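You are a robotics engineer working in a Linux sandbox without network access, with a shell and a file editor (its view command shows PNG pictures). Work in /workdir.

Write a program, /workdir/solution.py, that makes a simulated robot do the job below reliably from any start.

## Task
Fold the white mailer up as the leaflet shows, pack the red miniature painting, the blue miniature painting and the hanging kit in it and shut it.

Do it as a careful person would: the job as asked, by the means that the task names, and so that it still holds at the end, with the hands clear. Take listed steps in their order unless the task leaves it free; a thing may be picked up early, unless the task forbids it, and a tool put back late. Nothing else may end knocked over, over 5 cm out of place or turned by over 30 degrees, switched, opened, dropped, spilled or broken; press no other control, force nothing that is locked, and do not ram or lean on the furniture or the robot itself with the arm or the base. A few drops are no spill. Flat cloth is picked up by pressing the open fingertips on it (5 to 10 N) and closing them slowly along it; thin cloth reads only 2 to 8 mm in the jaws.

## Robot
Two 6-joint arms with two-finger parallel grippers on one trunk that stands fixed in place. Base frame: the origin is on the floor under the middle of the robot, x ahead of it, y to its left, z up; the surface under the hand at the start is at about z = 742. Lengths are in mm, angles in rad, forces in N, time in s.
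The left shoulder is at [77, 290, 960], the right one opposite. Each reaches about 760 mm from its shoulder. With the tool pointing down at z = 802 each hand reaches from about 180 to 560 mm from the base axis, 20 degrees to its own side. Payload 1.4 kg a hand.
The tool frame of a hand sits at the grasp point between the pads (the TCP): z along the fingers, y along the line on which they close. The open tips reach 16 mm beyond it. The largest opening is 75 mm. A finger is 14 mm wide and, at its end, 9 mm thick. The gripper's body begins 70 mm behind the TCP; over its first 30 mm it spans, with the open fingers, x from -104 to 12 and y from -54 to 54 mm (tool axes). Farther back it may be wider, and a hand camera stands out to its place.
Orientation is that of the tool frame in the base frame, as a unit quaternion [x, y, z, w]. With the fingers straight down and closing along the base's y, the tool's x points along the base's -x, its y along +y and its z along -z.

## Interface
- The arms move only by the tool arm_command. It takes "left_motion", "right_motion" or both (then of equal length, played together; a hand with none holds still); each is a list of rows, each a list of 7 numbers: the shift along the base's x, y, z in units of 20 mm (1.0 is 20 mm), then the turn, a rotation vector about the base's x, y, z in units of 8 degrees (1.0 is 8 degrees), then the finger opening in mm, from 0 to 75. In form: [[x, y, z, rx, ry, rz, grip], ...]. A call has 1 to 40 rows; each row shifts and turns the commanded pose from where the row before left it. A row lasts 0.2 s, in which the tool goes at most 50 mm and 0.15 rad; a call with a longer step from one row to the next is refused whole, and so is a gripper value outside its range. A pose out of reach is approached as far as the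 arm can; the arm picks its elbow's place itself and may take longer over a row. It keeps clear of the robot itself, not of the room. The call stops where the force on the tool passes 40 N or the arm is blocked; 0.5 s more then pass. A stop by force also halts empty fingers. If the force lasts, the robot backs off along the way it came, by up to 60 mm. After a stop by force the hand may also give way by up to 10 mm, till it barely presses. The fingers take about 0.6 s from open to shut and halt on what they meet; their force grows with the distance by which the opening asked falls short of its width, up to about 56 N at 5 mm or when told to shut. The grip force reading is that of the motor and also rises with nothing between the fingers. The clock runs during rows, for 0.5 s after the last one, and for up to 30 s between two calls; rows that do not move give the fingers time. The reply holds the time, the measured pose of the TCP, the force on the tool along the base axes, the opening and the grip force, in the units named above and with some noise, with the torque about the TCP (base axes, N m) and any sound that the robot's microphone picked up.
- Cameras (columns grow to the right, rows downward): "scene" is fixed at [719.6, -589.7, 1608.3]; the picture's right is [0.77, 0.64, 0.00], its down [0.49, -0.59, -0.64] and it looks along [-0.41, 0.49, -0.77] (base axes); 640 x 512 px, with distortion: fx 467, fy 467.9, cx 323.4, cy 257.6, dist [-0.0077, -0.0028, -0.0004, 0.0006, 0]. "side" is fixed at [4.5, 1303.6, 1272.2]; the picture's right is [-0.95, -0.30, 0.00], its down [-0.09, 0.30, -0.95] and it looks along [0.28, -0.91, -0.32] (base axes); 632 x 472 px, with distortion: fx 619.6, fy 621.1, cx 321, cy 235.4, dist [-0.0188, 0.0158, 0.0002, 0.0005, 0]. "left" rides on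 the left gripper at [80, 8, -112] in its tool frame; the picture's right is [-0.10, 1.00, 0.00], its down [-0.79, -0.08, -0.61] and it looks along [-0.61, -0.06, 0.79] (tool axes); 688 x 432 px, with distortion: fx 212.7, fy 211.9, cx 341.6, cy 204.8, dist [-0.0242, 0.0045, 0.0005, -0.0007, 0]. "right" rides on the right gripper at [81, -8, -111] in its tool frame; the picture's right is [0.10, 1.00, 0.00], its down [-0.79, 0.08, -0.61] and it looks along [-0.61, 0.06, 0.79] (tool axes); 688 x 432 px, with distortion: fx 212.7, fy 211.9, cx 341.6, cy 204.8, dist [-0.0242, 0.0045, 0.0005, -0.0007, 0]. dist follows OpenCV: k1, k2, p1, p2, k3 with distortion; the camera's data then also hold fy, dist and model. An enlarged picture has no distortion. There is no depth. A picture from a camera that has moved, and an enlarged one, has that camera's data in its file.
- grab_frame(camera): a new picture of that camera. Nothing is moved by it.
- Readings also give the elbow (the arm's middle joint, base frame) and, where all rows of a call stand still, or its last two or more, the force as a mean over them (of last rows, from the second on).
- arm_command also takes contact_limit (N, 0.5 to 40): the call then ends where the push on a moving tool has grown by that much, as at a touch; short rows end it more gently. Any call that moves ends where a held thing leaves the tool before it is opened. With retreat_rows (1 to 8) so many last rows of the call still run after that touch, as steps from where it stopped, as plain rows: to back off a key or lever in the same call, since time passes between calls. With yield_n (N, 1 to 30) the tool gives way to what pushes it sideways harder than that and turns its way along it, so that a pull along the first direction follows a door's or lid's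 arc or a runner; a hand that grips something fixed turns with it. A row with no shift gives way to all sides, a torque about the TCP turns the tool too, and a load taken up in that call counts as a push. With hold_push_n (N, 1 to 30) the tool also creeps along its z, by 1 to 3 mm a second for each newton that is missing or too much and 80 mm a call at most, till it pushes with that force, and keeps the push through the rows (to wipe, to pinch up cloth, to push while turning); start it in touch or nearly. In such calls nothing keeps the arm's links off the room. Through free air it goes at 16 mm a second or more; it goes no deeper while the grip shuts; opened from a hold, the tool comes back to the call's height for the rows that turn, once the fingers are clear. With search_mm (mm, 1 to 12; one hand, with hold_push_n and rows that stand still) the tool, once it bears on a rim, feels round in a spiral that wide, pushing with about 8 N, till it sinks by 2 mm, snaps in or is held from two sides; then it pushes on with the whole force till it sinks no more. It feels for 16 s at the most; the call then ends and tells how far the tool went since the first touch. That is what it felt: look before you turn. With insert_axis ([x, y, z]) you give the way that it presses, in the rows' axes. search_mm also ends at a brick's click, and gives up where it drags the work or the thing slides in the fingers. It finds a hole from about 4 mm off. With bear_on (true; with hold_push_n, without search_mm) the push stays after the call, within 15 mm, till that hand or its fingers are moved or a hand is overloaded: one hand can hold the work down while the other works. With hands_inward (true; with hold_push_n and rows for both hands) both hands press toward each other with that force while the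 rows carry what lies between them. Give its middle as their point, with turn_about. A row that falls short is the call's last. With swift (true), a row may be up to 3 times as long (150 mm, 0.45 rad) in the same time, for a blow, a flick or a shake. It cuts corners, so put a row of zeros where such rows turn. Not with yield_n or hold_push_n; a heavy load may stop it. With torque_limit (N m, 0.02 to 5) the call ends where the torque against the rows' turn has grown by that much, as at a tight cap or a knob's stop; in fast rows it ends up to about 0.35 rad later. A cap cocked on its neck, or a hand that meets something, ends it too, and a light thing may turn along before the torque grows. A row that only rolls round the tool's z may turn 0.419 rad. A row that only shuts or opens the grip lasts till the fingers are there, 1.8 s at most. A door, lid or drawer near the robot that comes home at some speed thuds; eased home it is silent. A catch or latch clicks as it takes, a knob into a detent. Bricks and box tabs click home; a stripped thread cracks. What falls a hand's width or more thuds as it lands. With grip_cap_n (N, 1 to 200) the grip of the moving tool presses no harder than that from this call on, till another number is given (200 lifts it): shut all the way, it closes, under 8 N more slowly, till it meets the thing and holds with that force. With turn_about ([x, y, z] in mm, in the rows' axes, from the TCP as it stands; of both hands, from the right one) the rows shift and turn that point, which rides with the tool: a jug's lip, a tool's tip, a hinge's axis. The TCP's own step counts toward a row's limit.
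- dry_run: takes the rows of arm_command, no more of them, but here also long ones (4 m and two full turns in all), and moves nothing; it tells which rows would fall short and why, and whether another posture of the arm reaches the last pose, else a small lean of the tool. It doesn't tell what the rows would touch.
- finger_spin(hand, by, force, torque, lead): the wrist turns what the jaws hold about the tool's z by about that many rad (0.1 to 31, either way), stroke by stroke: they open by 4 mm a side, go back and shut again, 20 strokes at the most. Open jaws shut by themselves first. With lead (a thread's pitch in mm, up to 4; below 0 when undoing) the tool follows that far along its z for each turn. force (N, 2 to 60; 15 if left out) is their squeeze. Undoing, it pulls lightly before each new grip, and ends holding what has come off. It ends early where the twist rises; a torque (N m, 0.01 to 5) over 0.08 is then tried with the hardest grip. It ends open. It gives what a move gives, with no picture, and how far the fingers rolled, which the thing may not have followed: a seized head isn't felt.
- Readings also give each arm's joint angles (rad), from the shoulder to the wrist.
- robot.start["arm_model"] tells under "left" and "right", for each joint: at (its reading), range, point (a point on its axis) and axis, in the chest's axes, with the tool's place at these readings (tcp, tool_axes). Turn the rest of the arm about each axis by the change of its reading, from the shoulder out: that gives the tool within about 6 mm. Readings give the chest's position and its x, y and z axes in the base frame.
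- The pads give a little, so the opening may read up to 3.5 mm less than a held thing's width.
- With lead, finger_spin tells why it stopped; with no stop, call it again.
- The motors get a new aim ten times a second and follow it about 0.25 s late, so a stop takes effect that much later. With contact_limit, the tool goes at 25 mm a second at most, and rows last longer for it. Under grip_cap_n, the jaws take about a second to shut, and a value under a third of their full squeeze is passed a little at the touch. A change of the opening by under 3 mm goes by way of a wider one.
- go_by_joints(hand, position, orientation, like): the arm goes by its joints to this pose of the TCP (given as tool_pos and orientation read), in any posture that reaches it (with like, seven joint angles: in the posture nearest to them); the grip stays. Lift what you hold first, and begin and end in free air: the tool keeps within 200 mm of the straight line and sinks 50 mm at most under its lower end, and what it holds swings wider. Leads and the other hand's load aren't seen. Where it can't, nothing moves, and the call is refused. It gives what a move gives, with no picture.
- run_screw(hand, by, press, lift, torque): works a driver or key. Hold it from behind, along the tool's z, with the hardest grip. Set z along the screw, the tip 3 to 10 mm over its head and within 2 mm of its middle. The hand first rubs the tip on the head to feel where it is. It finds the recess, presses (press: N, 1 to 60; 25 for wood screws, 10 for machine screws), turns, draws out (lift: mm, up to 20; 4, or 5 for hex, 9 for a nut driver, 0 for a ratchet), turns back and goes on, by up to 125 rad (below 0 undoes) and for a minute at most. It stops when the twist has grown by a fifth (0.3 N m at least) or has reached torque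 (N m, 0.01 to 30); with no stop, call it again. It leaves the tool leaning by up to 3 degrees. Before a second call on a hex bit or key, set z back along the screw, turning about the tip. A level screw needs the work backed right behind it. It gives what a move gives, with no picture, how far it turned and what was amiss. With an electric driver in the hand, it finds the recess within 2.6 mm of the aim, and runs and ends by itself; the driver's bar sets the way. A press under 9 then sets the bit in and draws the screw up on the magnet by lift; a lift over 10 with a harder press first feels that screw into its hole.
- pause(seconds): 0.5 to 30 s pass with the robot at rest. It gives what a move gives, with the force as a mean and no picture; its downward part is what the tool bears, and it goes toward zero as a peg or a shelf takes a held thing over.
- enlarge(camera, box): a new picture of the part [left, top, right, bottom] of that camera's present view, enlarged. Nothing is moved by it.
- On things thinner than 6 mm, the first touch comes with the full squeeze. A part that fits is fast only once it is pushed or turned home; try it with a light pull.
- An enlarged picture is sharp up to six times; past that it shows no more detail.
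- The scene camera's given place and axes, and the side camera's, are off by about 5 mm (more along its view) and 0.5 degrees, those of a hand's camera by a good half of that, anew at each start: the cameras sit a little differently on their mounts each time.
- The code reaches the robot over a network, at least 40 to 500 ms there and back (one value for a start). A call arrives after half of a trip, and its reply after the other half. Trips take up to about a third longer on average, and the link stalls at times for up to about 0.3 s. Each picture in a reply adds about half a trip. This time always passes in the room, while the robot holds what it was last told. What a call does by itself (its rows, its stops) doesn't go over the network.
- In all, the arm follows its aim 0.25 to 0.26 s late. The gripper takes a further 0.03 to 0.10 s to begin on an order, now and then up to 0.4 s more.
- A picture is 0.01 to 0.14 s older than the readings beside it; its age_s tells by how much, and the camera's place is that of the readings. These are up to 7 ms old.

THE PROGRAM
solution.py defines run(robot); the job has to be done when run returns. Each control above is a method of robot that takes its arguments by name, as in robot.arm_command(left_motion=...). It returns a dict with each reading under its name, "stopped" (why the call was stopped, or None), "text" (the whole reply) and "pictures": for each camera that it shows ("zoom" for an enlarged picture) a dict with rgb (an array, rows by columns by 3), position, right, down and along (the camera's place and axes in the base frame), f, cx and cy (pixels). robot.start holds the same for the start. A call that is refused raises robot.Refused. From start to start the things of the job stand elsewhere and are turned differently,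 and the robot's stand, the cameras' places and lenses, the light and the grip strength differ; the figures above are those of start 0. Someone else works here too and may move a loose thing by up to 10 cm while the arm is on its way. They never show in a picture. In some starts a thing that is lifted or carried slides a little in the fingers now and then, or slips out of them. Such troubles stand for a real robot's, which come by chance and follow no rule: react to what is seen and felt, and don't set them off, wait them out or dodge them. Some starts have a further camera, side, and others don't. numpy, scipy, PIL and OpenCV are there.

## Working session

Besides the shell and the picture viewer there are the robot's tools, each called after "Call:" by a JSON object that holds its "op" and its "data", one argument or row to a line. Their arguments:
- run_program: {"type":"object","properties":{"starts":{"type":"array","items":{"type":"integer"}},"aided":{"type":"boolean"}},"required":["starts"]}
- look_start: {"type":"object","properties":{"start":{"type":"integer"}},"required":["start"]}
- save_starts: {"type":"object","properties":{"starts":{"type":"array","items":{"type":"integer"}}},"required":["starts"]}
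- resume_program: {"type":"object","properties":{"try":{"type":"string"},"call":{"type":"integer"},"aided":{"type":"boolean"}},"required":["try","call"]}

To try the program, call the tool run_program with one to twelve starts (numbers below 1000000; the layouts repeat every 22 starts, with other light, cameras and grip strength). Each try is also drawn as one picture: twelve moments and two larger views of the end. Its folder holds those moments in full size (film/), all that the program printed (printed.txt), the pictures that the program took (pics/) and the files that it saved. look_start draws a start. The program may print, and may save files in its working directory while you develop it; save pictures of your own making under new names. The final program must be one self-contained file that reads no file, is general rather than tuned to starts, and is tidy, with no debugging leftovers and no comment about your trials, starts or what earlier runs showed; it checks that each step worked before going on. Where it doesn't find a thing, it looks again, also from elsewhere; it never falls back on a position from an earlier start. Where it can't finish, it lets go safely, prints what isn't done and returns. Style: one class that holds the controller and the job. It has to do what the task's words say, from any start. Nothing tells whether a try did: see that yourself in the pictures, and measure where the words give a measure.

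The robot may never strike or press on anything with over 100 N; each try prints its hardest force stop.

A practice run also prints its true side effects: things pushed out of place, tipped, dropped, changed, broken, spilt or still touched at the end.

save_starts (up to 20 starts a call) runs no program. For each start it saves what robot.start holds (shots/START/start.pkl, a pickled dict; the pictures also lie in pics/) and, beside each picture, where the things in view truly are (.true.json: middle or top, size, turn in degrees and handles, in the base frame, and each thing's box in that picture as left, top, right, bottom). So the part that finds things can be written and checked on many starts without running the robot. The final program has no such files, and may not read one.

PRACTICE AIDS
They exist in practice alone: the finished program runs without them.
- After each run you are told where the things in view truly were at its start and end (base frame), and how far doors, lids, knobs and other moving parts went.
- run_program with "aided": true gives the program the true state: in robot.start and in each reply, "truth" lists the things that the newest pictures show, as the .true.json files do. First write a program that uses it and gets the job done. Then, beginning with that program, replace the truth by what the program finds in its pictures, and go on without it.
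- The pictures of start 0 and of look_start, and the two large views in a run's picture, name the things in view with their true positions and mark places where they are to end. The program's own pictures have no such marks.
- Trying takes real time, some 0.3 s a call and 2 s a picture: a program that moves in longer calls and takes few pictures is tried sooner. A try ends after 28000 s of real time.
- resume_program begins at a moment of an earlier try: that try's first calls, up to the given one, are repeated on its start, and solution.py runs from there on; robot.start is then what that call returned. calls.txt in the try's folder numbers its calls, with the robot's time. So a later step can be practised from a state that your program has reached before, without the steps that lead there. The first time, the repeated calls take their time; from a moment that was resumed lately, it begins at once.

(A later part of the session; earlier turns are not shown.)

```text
truly, at the start (base frame, mm): white mailer middle [394.0, -39.0, 743.0], turned -98.0 degrees; red miniature painting middle [301.0, 309.0, 750.0], turned -129.0 degrees; white mailer inside top [398.0, -40.0, 745.0], turned -98.0 degrees; blue miniature painting middle [515.0, 248.0, 750.0], turned 117.0 degrees; hanging kit middle [322.0, -480.0, 750.0], turned 164.0 degrees; white mailer left front ear middle [320.0, 88.0, 743.0], turned to -0.0 degrees (shut 90.0, open 0.0); white mailer left wall top middle [418.0, 129.0, 743.0], turned to 0.0 degrees (shut 90.0, open 0.0); white mailer left outer wall middle [413.0, 90.0, 743.0], turned to -0.0 degrees (shut 90.0, open 0.0); white mailer left inner wall middle [424.0, 168.0, 743.0], turned to 0.0 degrees (shut 90.0, open 0.0); white mailer front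 wall middle [303.0, -26.0, 743.0], turned to 0.0 degrees (shut 90.0, open 0.0); white mailer right front ear middle [288.0, -140.0, 743.0], turned to -0.0 degrees (shut 90.0, open 0.0); white mailer left back ear middle [501.0, 62.0, 743.0], turned to 0.0 degrees (shut 90.0, open 0.0); white mailer right outer wall middle [376.0, -168.0, 743.0], turned to -0.0 degrees (shut 90.0, open 0.0); white mailer right wall top middle [371.0, -207.0, 743.0], turned to 0.0 degrees (shut 90.0, open 0.0); white mailer right inner wall middle [365.0, -246.0, 743.0], turned to 0.0 degrees (shut 90.0, open 0.0); white mailer back wall middle [487.0, -52.0, 743.0], turned to -0.0 degrees (shut 90.0, open 0.0)
truly, at the end (base frame, mm): white mailer middle [337.0, 7.0, 743.0], turned -87.0 degrees; red miniature painting middle [352.0, 15.0, 753.0], turned 96.0 degrees; white mailer inside top [341.0, 8.0, 745.0], turned -87.0 degrees; blue miniature painting middle [351.0, 18.0, 769.0], turned 97.0 degrees; hanging kit middle [354.0, 5.0, 785.0], turned -86.0 degrees; white mailer left wall top middle [331.0, 97.0, 817.0], turned to 89.2 degrees (shut 90.0, open 0.0); white mailer right wall top middle [342.0, -83.0, 817.0], turned to 86.0 degrees (shut 90.0, open 0.0); white mailer left outer wall middle [331.0, 101.0, 780.0], turned to 89.6 degrees (shut 90.0, open 0.0); white mailer left back ear middle [363.0, 99.0, 779.0], turned to 89.5 degrees (shut 90.0, open 0.0); white mailer left lid wing middle [335.0, 84.0, 793.0], turned to 101.1 degrees (shut 90.0, open 0.0); white mailer right outer wall middle [343.0, -86.0, 780.0], turned to 89.6 degrees (shut 90.0, open 0.0); white mailer left inner wall middle [332.0, 94.0, 781.0], turned to 90.3 degrees (shut 90.0, open 0.0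); white mailer right back ear middle [374.0, -81.0, 779.0], turned to 89.5 degrees (shut 90.0, open 0.0); white mailer right lid wing middle [344.0, -69.0, 793.0], turned to 101.7 degrees (shut 90.0, open 0.0); white mailer right inner wall middle [342.0, -79.0, 781.0], turned to 93.4 degrees (shut 90.0, open 0.0); white mailer left front ear middle [299.0, 95.0, 780.0], turned to 89.5 degrees (shut 90.0, open 0.0)
truly, parts that move: white mailer left front ear turns from 90 (shut) to 0 (open) degrees: -0 at the start, -36.2 to 172 on the way, 89.5 at the end; white mailer left wall top turns from 90 (shut) to 0 (open) degrees: 0 at the start, 0 to 99.4 on the way, 89.2 at the end; white mailer left outer wall turns from 90 (shut) to 0 (open) degrees: -0 at the start, -0 to 90.5 on the way, 89.6 at the end; white mailer left inner wall turns from 90 (shut) to 0 (open) degrees: 0 at the start, 0 to 103.5 on the way, 90.3 at the end; white mailer front wall turns from 90 (shut) to 0 (open) degrees: 0 at the start, 0 to 150.4 on the way, 87.2 at the end; white mailer right front ear turns from 90 (shut) to 0 (open) degrees: -0 at the start, -36.2 to 172 on the way, 89.5 at the end; white mailer left back ear turns from 90 (shut) to 0 (open) degrees: 0 at the start, -39.6 to 170.3 on the way, 89.5 at the end; white mailer right outer wall turns from 90 (shut) to 0 (open) degrees: -0 at the start, -0.2 to 90.5 on the way, 89.6 at the end
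 392.  -1.] back:87 left outer:87 left top:61 left inner:90
[727] c2 seen ev534 s0.62 [  7. 392.  -1.] back:87 right front ear:93 right back ear:99
[727] c2 left end 2
[748] c2 seen ev254 s0.57 [ -1. 386.  -0.] back:88
[748] c2 right ears
[756] c2 down
[760] c2 up
[761] c2 side 15
[762] c2 side 32
[763] c2 side 55
[764] c2 side 80
[791] c2 side 100
[792] c2 side 118
[793] c2 side 137
[794] c2 side 157
[799] c2 squeezed
[804] c2 stroked
[810] c2 squeezed
[816] c2 stroked
[823] c2 squeezed
[827] c4 stroked
[838] c4 seating
[841] c4 seated
[842] c4 seen ev184 s0.50 [ -4. 383.  -1.] back:87 right outer:86 right top:60 right inner:86
[851] c4 seen ev401 s0.54 [ -5. 385.  -0.] back:87
[851] c4 right end 2
[851] c4 fold_ends
[858] c4 spotted red miniature painting [-401.5  319.9   69.8] 0.539166459932876 15.0
[871] c4 above
[873] c4 laid
[877] c4 inside red miniature painting (array([-3.1, 12.6,  0.3]), np.float64(0.6896768384505297))
[881] c4 seen ev430 s0.55 [ -6. 388.  -1.] back:86
[888] c4 spotted blue miniature painting [-402.1  468.7   71. ] 1.0600216000789398 15.0
[901] c4 above
[904] c4 laid
[907] c4 inside blue miniature painting (array([-7.3, 11.6,  1.6]), np.float64(0.8485043010656061))
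[911] c4 seen ev409 s0.53 [ -6. 390.  -2.] back:85
[919] c4 spotted hanging kit [534.  321.  109.1] 0.34163781892128914 15.0
[933] c4 above
[935] c4 laid
[938] c4 inside hanging kit (array([ 4.5, 12.3,  0.4]), np.float64(0.8554701294797099))
[942] c4 seen ev409 s0.57 [ -6. 391.  -2.] back:86
[942] c4 pack_all
[955] c4 seen ev179 s0.44 [ -3. 350.  -0.] back:86
[973] c4 wing creased
[980] c4 wing swept
[993] c4 wing over
[996] c4 wing set
[1000] c4 seen ev176 s0.44 [ -3. 353.   0.] back:85 lid:0 right wing:98
[1009] c4 seen ev393 s0.49 [ -3. 353.   1.] back:85 lid:0
[1009] c4 right wing
[1040] c4 wing creased
[1046] c4 wing swept
[1055] c4 wing over
[1058] c4 wing set
[1062] c4 seen ev196 s0.57 [ -2. 355.   1.] back:84 lid:0 left wing:96
[1109] c4 flap over
[1112] c4 flap set
[1116] c4 seen ev191 s0.60 [ -1. 356.   2.] back:83 lid:1 flap:53
[1125] c4 seen ev386 s0.55 [  1. 357.   1.] back:83 lid:1
[1125] c4 left wing
[1125] c4 ready_lid
[1136] c4 backed
[1137] c4 lid 0
[1139] c4 lid 1
[1140] c4 lid 2
[1141] c4 lid 3
[1142] c4 lid 4
[1144] c4 lid 5
[1145] c4 lid 6
[1147] c4 lid 7
[1149] c4 lid 8
[1150] c4 lid 9
[1152] c4 lid 10
[1153] c4 lid 11
[1154] c4 lid 12
[1166] c4 seen ev305 s0.66 [ -3. 335.   2.] back:88 lid:90
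[1166] c4 shut
The mailer is folded, packed and shut.

start 107: the program ran to its end; ended at 1276 s after 495 calls; force stops 0; side effects: none; picture: runs/094_start107/film.png
truly, at the start (base frame, mm): white mailer middle [489.0, -56.0, 743.0], turned -124.0 degrees; red miniature painting middle [448.0, 184.0, 750.0], turned 155.0 degrees; white mailer inside top [492.0, -58.0, 745.0], turned -124.0 degrees; blue miniature painting middle [528.0, 294.0, 750.0], turned 8.0 degrees; hanging kit middle [430.0, -381.0, 750.0], turned 102.0 degrees; white mailer right front ear middle [348.0, -100.0, 743.0], turned to -0.0 degrees (shut 90.0, open 0.0); white mailer right wall top middle [393.0, -197.0, 743.0], turned to 0.0 degrees (shut 90.0, open 0.0); white mailer right inner wall middle [371.0, -229.0, 743.0], turned to 0.0 degrees (shut 90.0, open 0.0); white mailer right outer wall middle [415.0, -164.0, 743.0], turned to -0.0 degrees (shut 90.0, open 0.0); white mailer front wall middle [412.0, -4.0, 743.0], turned to 0.0 degrees (shut 90.0, open 0.0); white mailer right back ear middle [499.0, -203.0, 743.0], turned to 0.0 degrees (shut 90.0, open 0.0); white mailer back wall middle [566.0, -109.0, 743.0], turned to -0.0 degrees (shut 90.0, open 0.0); white mailer left front ear middle [478.0, 91.0, 743.0], turned to -0.0 degrees (shut 90.0, open 0.0); white mailer right lid wing middle [579.0, -250.0, 743.0], turned to 0.0 degrees (shut 90.0, open 0.0); white mailer left outer wall middle [562.0, 51.0, 743.0], turned to -0.0 degrees (shut 90.0, open 0.0); white mailer lid middle [641.0, -160.0, 743.0], turned to -0.0 degrees (shut 90.0, open 0.0)
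truly, at the end (base frame, mm): white mailer middle [354.0, -7.0, 743.0], turned -89.0 degrees; red miniature painting middle [364.0, -4.0, 753.0], turned 93.0 degrees; white mailer inside top [358.0, -7.0, 745.0], turned -89.0 degrees; blue miniature painting middle [365.0, 2.0, 769.0], turned -87.0 degrees; hanging kit middle [370.0, -11.0, 785.0], turned 91.0 degrees; white mailer right wall top middle [355.0, -97.0, 817.0], turned to 84.7 degrees (shut 90.0, open 0.0); white mailer left wall top middle [353.0, 84.0, 816.0], turned to 92.2 degrees (shut 90.0, open 0.0); white mailer right outer wall middle [355.0, -100.0, 780.0], turned to 89.6 degrees (shut 90.0, open 0.0); white mailer right back ear middle [387.0, -96.0, 779.0], turned to 89.5 degrees (shut 90.0, open 0.0); white mailer right inner wall middle [355.0, -93.0, 781.0], turned to 94.7 degrees (shut 90.0, open 0.0); white mailer left outer wall middle [353.0, 87.0, 780.0], turned to 89.6 degrees (shut 90.0, open 0.0); white mailer left back ear middle [385.0, 84.0, 779.0], turned to 89.5 degrees (shut 90.0, open 0.0); white mailer right front ear middle [322.0, -97.0, 780.0], turned to 89.5 degrees (shut 90.0, open 0.0); white mailer right lid wing middle [359.0, -83.0, 788.0], turned to 100.9 degrees (shut 90.0, open 0.0); white mailer left inner wall middle [353.0, 80.0, 780.0], turned to 87.3 degrees (shut 90.0, open 0.0); white mailer left lid wing middle [358.0, 70.0, 788.0], turned to 101.0 degrees (shut 90.0, open 0.0)
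truly, parts that move: white mailer right front ear turns from 90 (shut) to 0 (open) degrees: -0 at the start, -45.2 to 172 on the way, 89.5 at the end; white mailer right wall top turns from 90 (shut) to 0 (open) degrees: 0 at the start, -0.1 to 99.2 on the way, 84.7 at the end; white mailer right inner wall turns from 90 (shut) to 0 (open) degrees: 0 at the start, -0.1 to 109.7 on the way, 94.7 at the end; white mailer right outer wall turns from 90 (shut) to 0 (open) degrees: -0 at the start, -0 to 90.4 on the way, 89.6 at the end; white mailer front wall turns from 90 (shut) to 0 (open) degrees: 0 at the start, 0 to 152.8 on the way, 87.6 at the end; white mailer right back ear turns from 90 (shut) to 0 (open) degrees: 0 at the start, -37.6 to 170.5 on the way, 89.5 at the end; white mailer back wall turns from 90 (shut) to 0 (open) degrees: -0 at the start, -0 to 150.5 on the way, 88.7 at the end; white mailer left front ear turns from 90 (shut) to 0 (open) degrees: -0 at the start, -45.2 to 172 on the way, 89.5 at the end
t back ear:99
[777] c2 left end 2
[797] c2 seen ev259 s0.59 [ -3. 388.  -0.] back:88
[797] c2 right ears
[806] c2 down
[810] c2 up
[811] c2 side 15
[812] c2 side 32
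[814] c2 side 55
[815] c2 side 80
[842] c2 side 100
[843] c2 side 118
[844] c2 side 137
[846] c2 side 157
[851] c2 squeezed
[856] c2 stroked
[863] c2 squeezed
[869] c2 stroked
[877] c2 squeezed
[881] c4 stroked
[893] c4 seating
[896] c4 seated
[898] c4 seen ev187 s0.46 [ -7. 384.  -2.] back:88 right outer:87 right top:60 right inner:85
[908] c4 seen ev362 s0.48 [ -8. 387.  -2.] back:88
[908] c4 right end 2
[908] c4 fold_ends
[916] c4 spotted red miniature painting [-400.9  320.4   70.5] 0.8282833181089663 15.0
[931] c4 above
[934] c4 laid
[938] c4 inside red miniature painting (array([-1.7, 12.2,  0.9]), np.float64(0.8765692654114255))
[942] c4 seen ev372 s0.48 [ -7. 390.  -3.] back:88
[950] c4 spotted blue miniature painting [-403.2  466.    72. ] 1.3400456988862919 15.0
[965] c4 above
[968] c4 laid
[971] c4 inside blue miniature painting (array([-5.1, 10.9,  0.9]), np.float64(1.788577575661908))
[976] c4 seen ev365 s0.48 [ -8. 392.  -3.] back:88
[984] c4 spotted hanging kit [533.3 317.2 108.9] 0.7510394070341867 15.0
[988] c4 spotted hanging kit [533.4 317.4 110.1] 0.7576776267151747 15.0
[1004] c4 above
[1006] c4 laid
[1010] c4 inside hanging kit (array([ 2.4, 12.2, -0.2]), np.float64(0.8317078495021242))
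[1014] c4 seen ev368 s0.48 [ -6. 394.  -3.] back:88
[1014] c4 pack_all
[1032] c4 seen ev182 s0.44 [ -6. 355.  -1.] back:88
[1051] c4 wing creased
[1059] c4 wing swept
[1068] c4 wing over
[1071] c4 wing set
[1075] c4 seen ev177 s0.35 [ -7. 349.  -1.] back:86 lid:0 right wing:99
[1102] c4 seen ev333 s0.40 [ -8. 352.  -1.] back:87 lid:0
[1102] c4 right wing
[1118] c4 seen ev158 s0.46 [  5. 351.   2.] back:87
[1136] c4 wing creased
[1144] c4 wing swept
[1154] c4 wing over
[1157] c4 wing set
[1160] c4 seen ev139 s0.46 [  3. 351.   2.] back:86 lid:2 left wing:96
[1210] c4 flap over
[1212] c4 flap set
[1217] c4 seen ev130 s0.43 [  2. 351.   3.] back:86 lid:2 flap:52
[1226] c4 seen ev280 s0.47 [  5. 351.   2.] back:85 lid:2
[1226] c4 left wing
[1226] c4 ready_lid
[1238] c4 backed
[1239] c4 lid 0
[1241] c4 lid 1
[1242] c4 lid 2
[1244] c4 lid 3
[1245] c4 lid 4
[1246] c4 lid 5
[1251] c4 lid 6
[1253] c4 lid 7
[1255] c4 lid 8
[1257] c4 lid 9
[1259] c4 lid 10
[1260] c4 lid 11
[1261] c4 lid 12
[1275] c4 seen ev280 s0.56 [  0. 344.   1.] back:89 lid:96
[1275] c4 shut
The mailer is folded, packed and shut.

start 108: the program ran to its end; ended at 1210 s after 490 calls; force stops 0; side effects: none; picture: runs/094_start108/film.png
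truly, at the start (base frame, mm): white mailer middle [463.0, -52.0, 743.0], turned -119.0 degrees; red miniature painting middle [303.0, 219.0, 750.0], turned 108.0 degrees; white mailer inside top [466.0, -54.0, 745.0], turned -119.0 degrees; blue miniature painting middle [277.0, 378.0, 750.0], turned 79.0 degrees; hanging kit middle [255.0, -371.0, 750.0], turned -37.0 degrees; white mailer right front ear middle [327.0, -109.0, 743.0], turned to -0.0 degrees (shut 90.0, open 0.0); white mailer front wall middle [382.0, -7.0, 743.0], turned to 0.0 degrees (shut 90.0, open 0.0); white mailer right outer wall middle [400.0, -166.0, 743.0], turned to -0.0 degrees (shut 90.0, open 0.0); white mailer left front ear middle [438.0, 93.0, 743.0], turned to -0.0 degrees (shut 90.0, open 0.0); white mailer right wall top middle [380.0, -201.0, 743.0], turned to 0.0 degrees (shut 90.0, open 0.0); white mailer right inner wall middle [361.0, -235.0, 743.0], turned to 0.0 degrees (shut 90.0, open 0.0); white mailer right back ear middle [487.0, -197.0, 743.0], turned to 0.0 degrees (shut 90.0, open 0.0); white mailer left wall top middle [545.0, 96.0, 743.0], turned to 0.0 degrees (shut 90.0, open 0.0); white mailer left outer wall middle [526.0, 61.0, 743.0], turned to -0.0 degrees (shut 90.0, open 0.0); white mailer left inner wall middle [564.0, 131.0, 743.0], turned to 0.0 degrees (shut 90.0, open 0.0); white mailer back wall middle [544.0, -98.0, 743.0], turned to -0.0 degrees (shut 90.0, open 0.0)
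truly, at the end (base frame, mm): white mailer middle [345.0, -8.0, 743.0], turned -89.0 degrees; red miniature painting middle [352.0, 1.0, 753.0], turned 92.0 degrees; white mailer inside top [349.0, -8.0, 745.0], turned -89.0 degrees; blue miniature painting middle [355.0, 2.0, 769.0], turned -88.0 degrees; hanging kit middle [357.0, -8.0, 785.0], turned -89.0 degrees; white mailer left wall top middle [344.0, 82.0, 817.0], turned to 89.2 degrees (shut 90.0, open 0.0); white mailer right wall top middle [346.0, -98.0, 816.0], turned to 93.1 degrees (shut 90.0, open 0.0); white mailer left outer wall middle [344.0, 85.0, 780.0], turned to 89.6 degrees (shut 90.0, open 0.0); white mailer left back ear middle [376.0, 82.0, 779.0], turned to 89.5 degrees (shut 90.0, open 0.0); white mailer right outer wall middle [346.0, -102.0, 780.0], turned to 89.6 degrees (shut 90.0, open 0.0); white mailer left inner wall middle [344.0, 78.0, 781.0], turned to 90.2 degrees (shut 90.0, open 0.0); white mailer right back ear middle [378.0, -98.0, 779.0], turned to 89.5 degrees (shut 90.0, open 0.0); white mailer left lid wing middle [349.0, 69.0, 788.0], turned to 100.6 degrees (shut 90.0, open 0.0); white mailer right inner wall middle [346.0, -94.0, 780.0], turned to 86.3 degrees (shut 90.0, open 0.0); white mailer right front ear middle [311.0, -99.0, 781.0], turned to 89.5 degrees (shut 90.0, open 0.0); white mailer right lid wing middle [351.0, -85.0, 787.0], turned to 100.4 degrees (shut 90.0, open 0.0)
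truly, parts that move: white mailer right front ear turns from 90 (shut) to 0 (open) degrees: -0 at the start, -47.4 to 172 on the way, 89.5 at the end; white mailer front wall turns from 90 (shut) to 0 (open) degrees: 0 at the start, 0 to 153.4 on the way, 84.7 at the end; white mailer right outer wall turns from 90 (shut) to 0 (open) degrees: -0 at the start, -0.3 to 90.4 on the way, 89.6 at the end; white mailer left front ear turns from 90 (shut) to 0 (open) degrees: -0 at the start, -47.4 to 172 on the way, 89.5 at the end; white mailer right wall top turns from 90 (shut) to 0 (open) degrees: 0 at the start, -0.1 to 99.5 on the way, 93.1 at the end; white mailer right inner wall turns from 90 (shut) to 0 (open) degrees: 0 at the start, -0.1 to 110.4 on the way, 86.3 at the end; white mailer right back ear turns from 90 (shut) to 0 (open) degrees: 0 at the start, -41.1 to 172 on the way, 89.5 at the end; white mailer left wall top turns from 90 (shut) to 0 (open) degrees: 0 at the start, -0.1 to 99.5 on the way, 89.2 at the end
c2 side 55
[734] c2 side 80
[761] c2 side 100
[762] c2 side 118
[764] c2 side 137
[765] c2 side 157
[769] c2 squeezed
[774] c2 stroked
[780] c2 squeezed
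[784] c2 stroked
[790] c2 squeezed
[794] c2 stroked
[800] c2 squeezed
[805] c2 stroked
[816] c2 seating
[818] c2 seated
[820] c2 seen ev140 s0.36 [ -3. 388.  -1.] back:88 right outer:86 right top:94 right inner:89
[824] c2 right ears
[828] c2 up
[854] c2 side 100
[855] c2 side 118
[856] c2 side 137
[858] c2 side 157
[863] c2 squeezed
[868] c4 stroked
[878] c4 seating
[881] c4 seated
[882] c4 seen ev140 s0.37 [ -3. 387.  -2.] back:88 right outer:87 right top:66 right inner:90
[892] c4 seen ev318 s0.48 [ -5. 388.  -1.] back:88
[892] c4 right end 2
[892] c4 fold_ends
[899] c4 spotted red miniature painting [-401.4  421.1   70.5] 0.759051621528801 15.0
[912] c4 above
[914] c4 laid
[918] c4 inside red miniature painting (array([-4.8, 10.2,  0.5]), np.float64(1.5848577442104856))
[922] c4 seen ev338 s0.49 [ -5. 391.  -2.] back:87
[931] c4 spotted blue miniature painting [-387.8  254.8   -8.1] 1.6127102298678615 15.0
[947] c4 above
[950] c4 laid
[953] c4 inside blue miniature painting (array([-6.8, 10.5,  0.2]), np.float64(1.0451361070428586))
[956] c4 seen ev319 s0.46 [ -5. 392.  -2.] back:87
[965] c4 spotted hanging kit [536.2 317.6 110. ] 0.5125536291352131 15.0
[979] c4 above
[980] c4 laid
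[984] c4 inside hanging kit (array([-0.7, 10.1,  0.3]), np.float64(0.6892734985742606))
[988] c4 seen ev324 s0.48 [ -4. 393.  -2.] back:87
[988] c4 pack_all
[1002] c4 seen ev153 s0.37 [ -2. 350.  -0.] back:86
[1020] c4 wing creased
[1027] c4 wing swept
[1035] c4 wing over
[1038] c4 wing set
[1042] c4 seen ev158 s0.41 [ -3. 350.  -0.] back:85 lid:1 right wing:96
[1052] c4 seen ev307 s0.38 [ -4. 352.   0.] back:86 lid:1
[1052] c4 right wing
[1080] c4 wing creased
[1087] c4 wing swept
[1096] c4 wing over
[1099] c4 wing set
[1102] c4 seen ev153 s0.50 [ -5. 352.   1.] back:85 lid:2 left wing:96
[1149] c4 flap over
[1152] c4 flap set
[1156] c4 seen ev125 s0.54 [ -3. 351.  -0.] back:84 lid:2 flap:56
[1165] c4 seen ev263 s0.47 [ -3. 351.  -0.] back:85 lid:0
[1165] c4 left wing
[1165] c4 ready_lid
[1176] c4 backed
[1178] c4 lid 0
[1179] c4 lid 1
[1180] c4 lid 2
[1181] c4 lid 3
[1182] c4 lid 4
[1184] c4 lid 5
[1188] c4 lid 6
[1190] c4 lid 7
[1191] c4 lid 8
[1193] c4 lid 9
[1194] c4 lid 10
[1196] c4 lid 11
[1197] c4 lid 12
[1210] c4 seen ev199 s0.50 [ -2. 335.   3.] back:85 lid:99
[1210] c4 shut
The mailer is folded, packed and shut.

start 109: the program ran to its end; ended at 1198 s after 505 calls; force stops 0; side effects: none; picture: runs/094_start109/film.png
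truly, at the start (base frame, mm): white mailer middle [391.0, -56.0, 744.0], turned -76.0 degrees; red miniature painting middle [299.0, 245.0, 750.0], turned -73.0 degrees; white mailer inside top [395.0, -55.0, 745.0], turned -76.0 degrees; blue miniature painting middle [521.0, 195.0, 750.0], turned 3.0 degrees; hanging kit middle [399.0, -405.0, 750.0], turned 133.0 degrees; white mailer left wall top middle [352.0, 109.0, 743.0], turned to 0.0 degrees (shut 90.0, open 0.0); white mailer left inner wall middle [342.0, 147.0, 744.0], turned to 0.0 degrees (shut 90.0, open 0.0); white mailer left outer wall middle [361.0, 70.0, 744.0], turned to -0.0 degrees (shut 90.0, open 0.0); white mailer left front ear middle [275.0, 35.0, 744.0], turned to -0.0 degrees (shut 90.0, open 0.0); white mailer right front ear middle [329.0, -189.0, 744.0], turned to -0.0 degrees (shut 90.0, open 0.0); white mailer front wall middle [301.0, -78.0, 744.0], turned to 0.0 degrees (shut 90.0, open 0.0); white mailer left back ear middle [453.0, 78.0, 744.0], turned to 0.0 degrees (shut 90.0, open 0.0); white mailer right outer wall middle [422.0, -182.0, 744.0], turned to 0.0 degrees (shut 90.0, open 0.0); white mailer right wall top middle [431.0, -221.0, 744.0], turned to -0.0 degrees (shut 90.0, open 0.0); white mailer right inner wall middle [440.0, -259.0, 744.0], turned to -0.0 degrees (shut 90.0, open 0.0); white mailer back wall middle [482.0, -34.0, 744.0], turned to 0.0 degrees (shut 90.0, open 0.0)
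truly, at the end (base frame, mm): white mailer middle [331.0, -7.0, 743.0], turned -92.0 degrees; red miniature painting middle [340.0, -2.0, 753.0], turned -91.0 degrees; white mailer inside top [335.0, -7.0, 745.0], turned -92.0 degrees; blue miniature painting middle [341.0, -1.0, 769.0], turned -92.0 degrees; hanging kit middle [339.0, -11.0, 785.0], turned -92.0 degrees; white mailer left wall top middle [333.0, 83.0, 816.0], turned to 93.1 degrees (shut 90.0, open 0.0); white mailer right wall top middle [328.0, -97.0, 816.0], turned to 92.6 degrees (shut 90.0, open 0.0); white mailer left outer wall middle [333.0, 86.0, 780.0], turned to 89.6 degrees (shut 90.0, open 0.0); white mailer left back ear middle [366.0, 82.0, 780.0], turned to 89.5 degrees (shut 90.0, open 0.0); white mailer left inner wall middle [333.0, 79.0, 780.0], turned to 86.4 degrees (shut 90.0, open 0.0); white mailer right outer wall middle [328.0, -101.0, 780.0], turned to 89.6 degrees (shut 90.0, open 0.0); white mailer left lid wing middle [339.0, 69.0, 788.0], turned to 100.9 degrees (shut 90.0, open 0.0); white mailer left front ear middle [300.0, 84.0, 780.0], turned to 89.5 degrees (shut 90.0, open 0.0); white mailer right back ear middle [361.0, -98.0, 780.0], turned to 89.5 degrees (shut 90.0, open 0.0); white mailer right inner wall middle [328.0, -94.0, 780.0], turned to 86.8 degrees (shut 90.0, open 0.0); white mailer right front ear middle [295.0, -96.0, 780.0], turned to 89.5 degrees (shut 90.0, open 0.0)
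truly, parts that move: white mailer left wall top turns from 90 (shut) to 0 (open) degrees: 0 at the start, 0 to 99.8 on the way, 93.1 at the end; white mailer left inner wall turns from 90 (shut) to 0 (open) degrees: 0 at the start, 0 to 106.5 on the way, 86.4 at the end; white mailer left outer wall turns from 90 (shut) to 0 (open) degrees: -0 at the start, -5.5 to 90.4 on the way, 89.6 at the end; white mailer left front ear turns from 90 (shut) to 0 (open) degrees: -0 at the start, -65.5 to 172 on the way, 89.5 at the end; white mailer right front ear turns from 90 (shut) to 0 (open) degrees: -0 at the start, -65.5 to 172 on the way, 89.5 at the end; white mailer front wall turns from 90 (shut) to 0 (open) degrees: 0 at the start, 0 to 158.8 on the way, 86.8 at the end; white mailer left back ear turns from 90 (shut) to 0 (open) degrees: 0 at the start, -42.1 to 166.1 on the way, 89.5 at the end; white mailer right outer wall turns from 90 (shut) to 0 (open) degrees: 0 at the start, -0.1 to 90.5 on the way, 89.6 at the end
ck:88
[751] c2 right ears
[759] c2 down
[763] c2 up
[764] c2 side 15
[765] c2 side 32
[766] c2 side 55
[767] c2 side 80
[794] c2 side 100
[796] c2 side 118
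[797] c2 side 137
[798] c2 side 157
[802] c2 squeezed
[806] c2 stroked
[812] c2 squeezed
[816] c2 stroked
[823] c2 squeezed
[827] c2 stroked
[833] c2 squeezed
[837] c4 stroked
[847] c4 seating
[850] c4 seated
[851] c4 seen ev182 s0.47 [ -8. 383.  -0.] back:88 right outer:86 right top:63 right inner:96
[860] c4 seen ev371 s0.55 [ -9. 384.   0.] back:87
[860] c4 right end 2
[860] c4 fold_ends
[867] c4 spotted red miniature painting [-400.   321.    70.3] 0.7488959253222258 15.0
[880] c4 above
[883] c4 laid
[887] c4 inside red miniature painting (array([-2.3,  9.3,  0.1]), np.float64(1.1825564797068835))
[891] c4 seen ev389 s0.55 [ -9. 386.  -1.] back:87
[898] c4 spotted blue miniature painting [-402.9  466.9   70.9] 1.2200656275101047 15.0
[912] c4 spotted blue miniature painting [-481.4  479.5   80.4] 1.0892795099515282 15.0
[914] c4 spotted blue miniature painting [-482.3  479.1   80.4] 1.2696769535012529 15.0
[928] c4 above
[930] c4 laid
[934] c4 inside blue miniature painting (array([-2.2,  9.3, -0.9]), np.float64(0.8748049103144092))
[938] c4 seen ev395 s0.56 [ -9. 387.  -1.] back:86
[945] c4 spotted hanging kit [534.3 319.8 110. ] 0.49901304669919144 15.0
[959] c4 above
[961] c4 laid
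[964] c4 inside hanging kit (array([2.6, 6.1, 0.5]), np.float64(0.9035540620440687))
[968] c4 seen ev405 s0.54 [ -8. 387.  -1.] back:87
[968] c4 pack_all
[983] c4 seen ev190 s0.39 [ -3. 351.  -0.] back:87
[1000] c4 wing creased
[1007] c4 wing swept
[1020] c4 wing over
[1024] c4 wing set
[1027] c4 seen ev190 s0.41 [ -2. 352.   0.] back:86 lid:2 right wing:99
[1037] c4 seen ev386 s0.49 [ -3. 353.   1.] back:87 lid:2
[1037] c4 right wing
[1068] c4 wing creased
[1075] c4 wing swept
[1084] c4 wing over
[1087] c4 wing set
[1091] c4 seen ev165 s0.53 [ -2. 355.   1.] back:86 lid:3 left wing:99
[1139] c4 flap over
[1142] c4 flap set
[1146] c4 seen ev156 s0.54 [ -2. 357.   2.] back:85 lid:3 flap:52
[1156] c4 seen ev350 s0.60 [ -0. 353.   2.] back:84 lid:3
[1156] c4 left wing
[1156] c4 ready_lid
[1167] c4 backed
[1168] c4 lid 0
[1170] c4 lid 1
[1171] c4 lid 2
[1172] c4 lid 3
[1174] c4 lid 4
[1175] c4 lid 5
[1176] c4 lid 6
[1178] c4 lid 7
[1180] c4 lid 8
[1181] c4 lid 9
[1183] c4 lid 10
[1184] c4 lid 11
[1185] c4 lid 12
[1197] c4 seen ev298 s0.59 [ -6. 345.  -0.] back:89 lid:93
[1197] c4 shut
The mailer is folded, packed and shut.

start 111: the program ran to its end; ended at 1270 s after 538 calls; force stops 2, the hardest at 40 N; side effects: none; picture: runs/094_start111/film.png
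truly, at the start (base frame, mm): white mailer middle [373.0, 16.0, 743.0], turned -101.0 degrees; red miniature painting middle [353.0, 446.0, 750.0], turned 94.0 degrees; white mailer inside top [377.0, 15.0, 745.0], turned -101.0 degrees; blue miniature painting middle [550.0, 308.0, 750.0], turned -60.0 degrees; hanging kit middle [497.0, -234.0, 750.0], turned -132.0 degrees; white mailer left front ear middle [304.0, 146.0, 743.0], turned to -0.0 degrees (shut 90.0, open 0.0); white mailer left inner wall middle [411.0, 221.0, 743.0], turned to 0.0 degrees (shut 90.0, open 0.0); white mailer left wall top middle [404.0, 183.0, 743.0], turned to 0.0 degrees (shut 90.0, open 0.0); white mailer left outer wall middle [397.0, 144.0, 743.0], turned to -0.0 degrees (shut 90.0, open 0.0); white mailer right inner wall middle [334.0, -190.0, 743.0], turned to 0.0 degrees (shut 90.0, open 0.0); white mailer front wall middle [282.0, 33.0, 743.0], turned to 0.0 degrees (shut 90.0, open 0.0); white mailer right wall top middle [342.0, -151.0, 743.0], turned to 0.0 degrees (shut 90.0, open 0.0); white mailer left back ear middle [484.0, 112.0, 743.0], turned to 0.0 degrees (shut 90.0, open 0.0); white mailer right outer wall middle [349.0, -112.0, 743.0], turned to -0.0 degrees (shut 90.0, open 0.0); white mailer back wall middle [464.0, -1.0, 743.0], turned to -0.0 degrees (shut 90.0, open 0.0); white mailer right front ear middle [262.0, -81.0, 743.0], turned to -0.0 degrees (shut 90.0, open 0.0)
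truly, at the end (base frame, mm): white mailer middle [353.0, 5.0, 743.0], turned -91.0 degrees; red miniature painting middle [362.0, 11.0, 753.0], turned -91.0 degrees; white mailer inside top [357.0, 5.0, 745.0], turned -91.0 degrees; blue miniature painting middle [363.0, 11.0, 769.0], turned -92.0 degrees; hanging kit middle [364.0, 1.0, 785.0], turned -91.0 degrees; white mailer left wall top middle [355.0, 95.0, 816.0], turned to 93.2 degrees (shut 90.0, open 0.0); white mailer right wall top middle [351.0, -86.0, 817.0], turned to 84.9 degrees (shut 90.0, open 0.0); white mailer left outer wall middle [355.0, 98.0, 780.0], turned to 89.6 degrees (shut 90.0, open 0.0); white mailer left back ear middle [389.0, 94.0, 780.0], turned to 89.5 degrees (shut 90.0, open 0.0); white mailer left inner wall middle [355.0, 91.0, 780.0], turned to 86.2 degrees (shut 90.0, open 0.0); white mailer left front ear middle [322.0, 96.0, 780.0], turned to 89.5 degrees (shut 90.0, open 0.0); white mailer left lid wing middle [363.0, 81.0, 787.0], turned to 100.9 degrees (shut 90.0, open 0.0); white mailer right outer wall middle [351.0, -89.0, 780.0], turned to 89.6 degrees (shut 90.0, open 0.0); white mailer right back ear middle [384.0, -86.0, 780.0], turned to 89.5 degrees (shut 90.0, open 0.0); white mailer right inner wall middle [351.0, -82.0, 781.0], turned to 94.6 degrees (shut 90.0, open 0.0); white mailer right front ear middle [317.0, -85.0, 780.0], turned to 89.5 degrees (shut 90.0, open 0.0)
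truly, parts that move: white mailer left front ear turns from 90 (shut) to 0 (open) degrees: -0 at the start, -55.8 to 172 on the way, 89.5 at the end; white mailer left inner wall turns from 90 (shut) to 0 (open) degrees: 0 at the start, -0.1 to 110.2 on the way, 86.2 at the end; white mailer left wall top turns from 90 (shut) to 0 (open) degrees: 0 at the start, -0.1 to 99.4 on the way, 93.2 at the end; white mailer left outer wall turns from 90 (shut) to 0 (open) degrees: -0 at the start, -0 to 90.4 on the way, 89.6 at the end; white mailer right inner wall turns from 90 (shut) to 0 (open) degrees: 0 at the start, 0 to 106.8 on the way, 94.6 at the end; white mailer front wall turns from 90 (shut) to 0 (open) degrees: 0 at the start, 0 to 155.9 on the way, 86.5 at the end; white mailer right wall top turns from 90 (shut) to 0 (open) degrees: 0 at the start, 0 to 99.5 on the way, 84.9 at the end; white mailer left back ear turns from 90 (shut) to 0 (open) degrees: 0 at the start, -46.1 to 170.8 on the way, 89.5 at the end
seating
[815] c2 seated
[818] c2 seen ev206 s0.55 [ -3. 382.   1.] back:88 left outer:87 left top:63 left inner:88
[827] c2 seen ev514 s0.66 [ -3. 382.   1.] back:88 right front ear:91 right back ear:98
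[827] c2 left end 2
[845] c2 right ears
[853] c2 down
[856] c2 up
[858] c2 side 15
[859] c2 side 32
[860] c2 side 55
[861] c2 side 80
[888] c2 side 100
[889] c2 side 118
[890] c2 side 137
[891] c2 side 157
[896] c2 squeezed
[901] c2 stroked
[907] c2 squeezed
[912] c2 stroked
[917] c4 squeezed
[925] c4 seating
[927] c4 seated
[930] c4 seen ev188 s0.43 [ -6. 381.   1.] back:88 right outer:87 right top:63 right inner:92
[940] c4 seen ev406 s0.58 [ -7. 381.   1.] back:88
[940] c4 right end 2
[940] c4 fold_ends
[950] c4 spotted red miniature painting [-448.6  353.3    4.5] 0.8250848488430934 15.0
[967] c4 above
[969] c4 laid
[973] c4 inside red miniature painting (array([-4.3, 10.8, -0.6]), np.float64(0.8319842440587598))
[977] c4 seen ev432 s0.59 [ -7. 383.   1.] back:85
[984] c4 spotted blue miniature painting [-398.   467.8   71.5] 1.5236394821132795 15.0
[998] c4 above
[1000] c4 laid
[1004] c4 inside blue miniature painting (array([-3.1,  9.7, -1.7]), np.float64(1.0773182080885584))
[1008] c4 seen ev417 s0.58 [ -6. 383.   1.] back:85
[1016] c4 spotted hanging kit [533.7 318.  109.6] 0.39367889642090437 15.0
[1030] c4 above
[1032] c4 laid
[1036] c4 inside hanging kit (array([1.8, 8.8, 0.8]), np.float64(0.7030747600502223))
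[1040] c4 seen ev413 s0.57 [ -7. 384.   0.] back:85
[1040] c4 pack_all
[1056] c4 seen ev192 s0.47 [ -3. 350.   0.] back:84
[1074] c4 wing creased
[1081] c4 wing swept
[1090] c4 wing over
[1092] c4 wing set
[1096] c4 seen ev187 s0.46 [ -2. 352.   0.] back:85 lid:0 right wing:96
[1106] c4 seen ev363 s0.48 [ -3. 354.   1.] back:86 lid:0
[1106] c4 right wing
[1137] c4 wing creased
[1144] c4 wing swept
[1153] c4 wing over
[1156] c4 wing set
[1160] c4 seen ev166 s0.56 [ -3. 356.   1.] back:86 lid:0 left wing:96
[1207] c4 flap over
[1210] c4 flap set
[1214] c4 seen ev131 s0.66 [ -2. 356.   1.] back:85 lid:0 flap:58
[1224] c4 seen ev304 s0.55 [ -0. 358.   1.] back:86 lid:-2
[1224] c4 left wing
[1224] c4 ready_lid
[1236] c4 backed
[1237] c4 lid 0
[1238] c4 lid 1
[1240] c4 lid 2
[1241] c4 lid 3
[1242] c4 lid 4
[1243] c4 lid 5
[1245] c4 lid 6
[1247] c4 lid 7
[1249] c4 lid 8
[1251] c4 lid 9
[1253] c4 lid 10
[1255] c4 lid 11
[1256] c4 lid 12
[1269] c4 seen ev254 s0.58 [ -6. 356.  -1.] back:88 lid:96
[1269] c4 shut
The mailer is folded, packed and shut.
```

```bash
cd /workdir; ls; wc -l src/*.py; ls runs | tail -20
```

```text
dev
pics
runs
shots
solution.py
src
start0
summ.py
v
w
  148 src/a_head.py
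  299 src/b_ctl.py
  314 src/c_eye.py
   85 src/d_cal.py
  506 src/e_fold.py
  152 src/e_goods.py
  141 src/f_lid.py
   47 src/g_job.py
 1692 total
090_start18
090_start4
091_start18
091_start4
092_start18
092_start4
093_start18
093_start4
094_start107
094_start108
094_start109
094_start110
094_start111
094_start113
094_start117
094_start119
094_start121
094_start129
094_start130
094_start131
```

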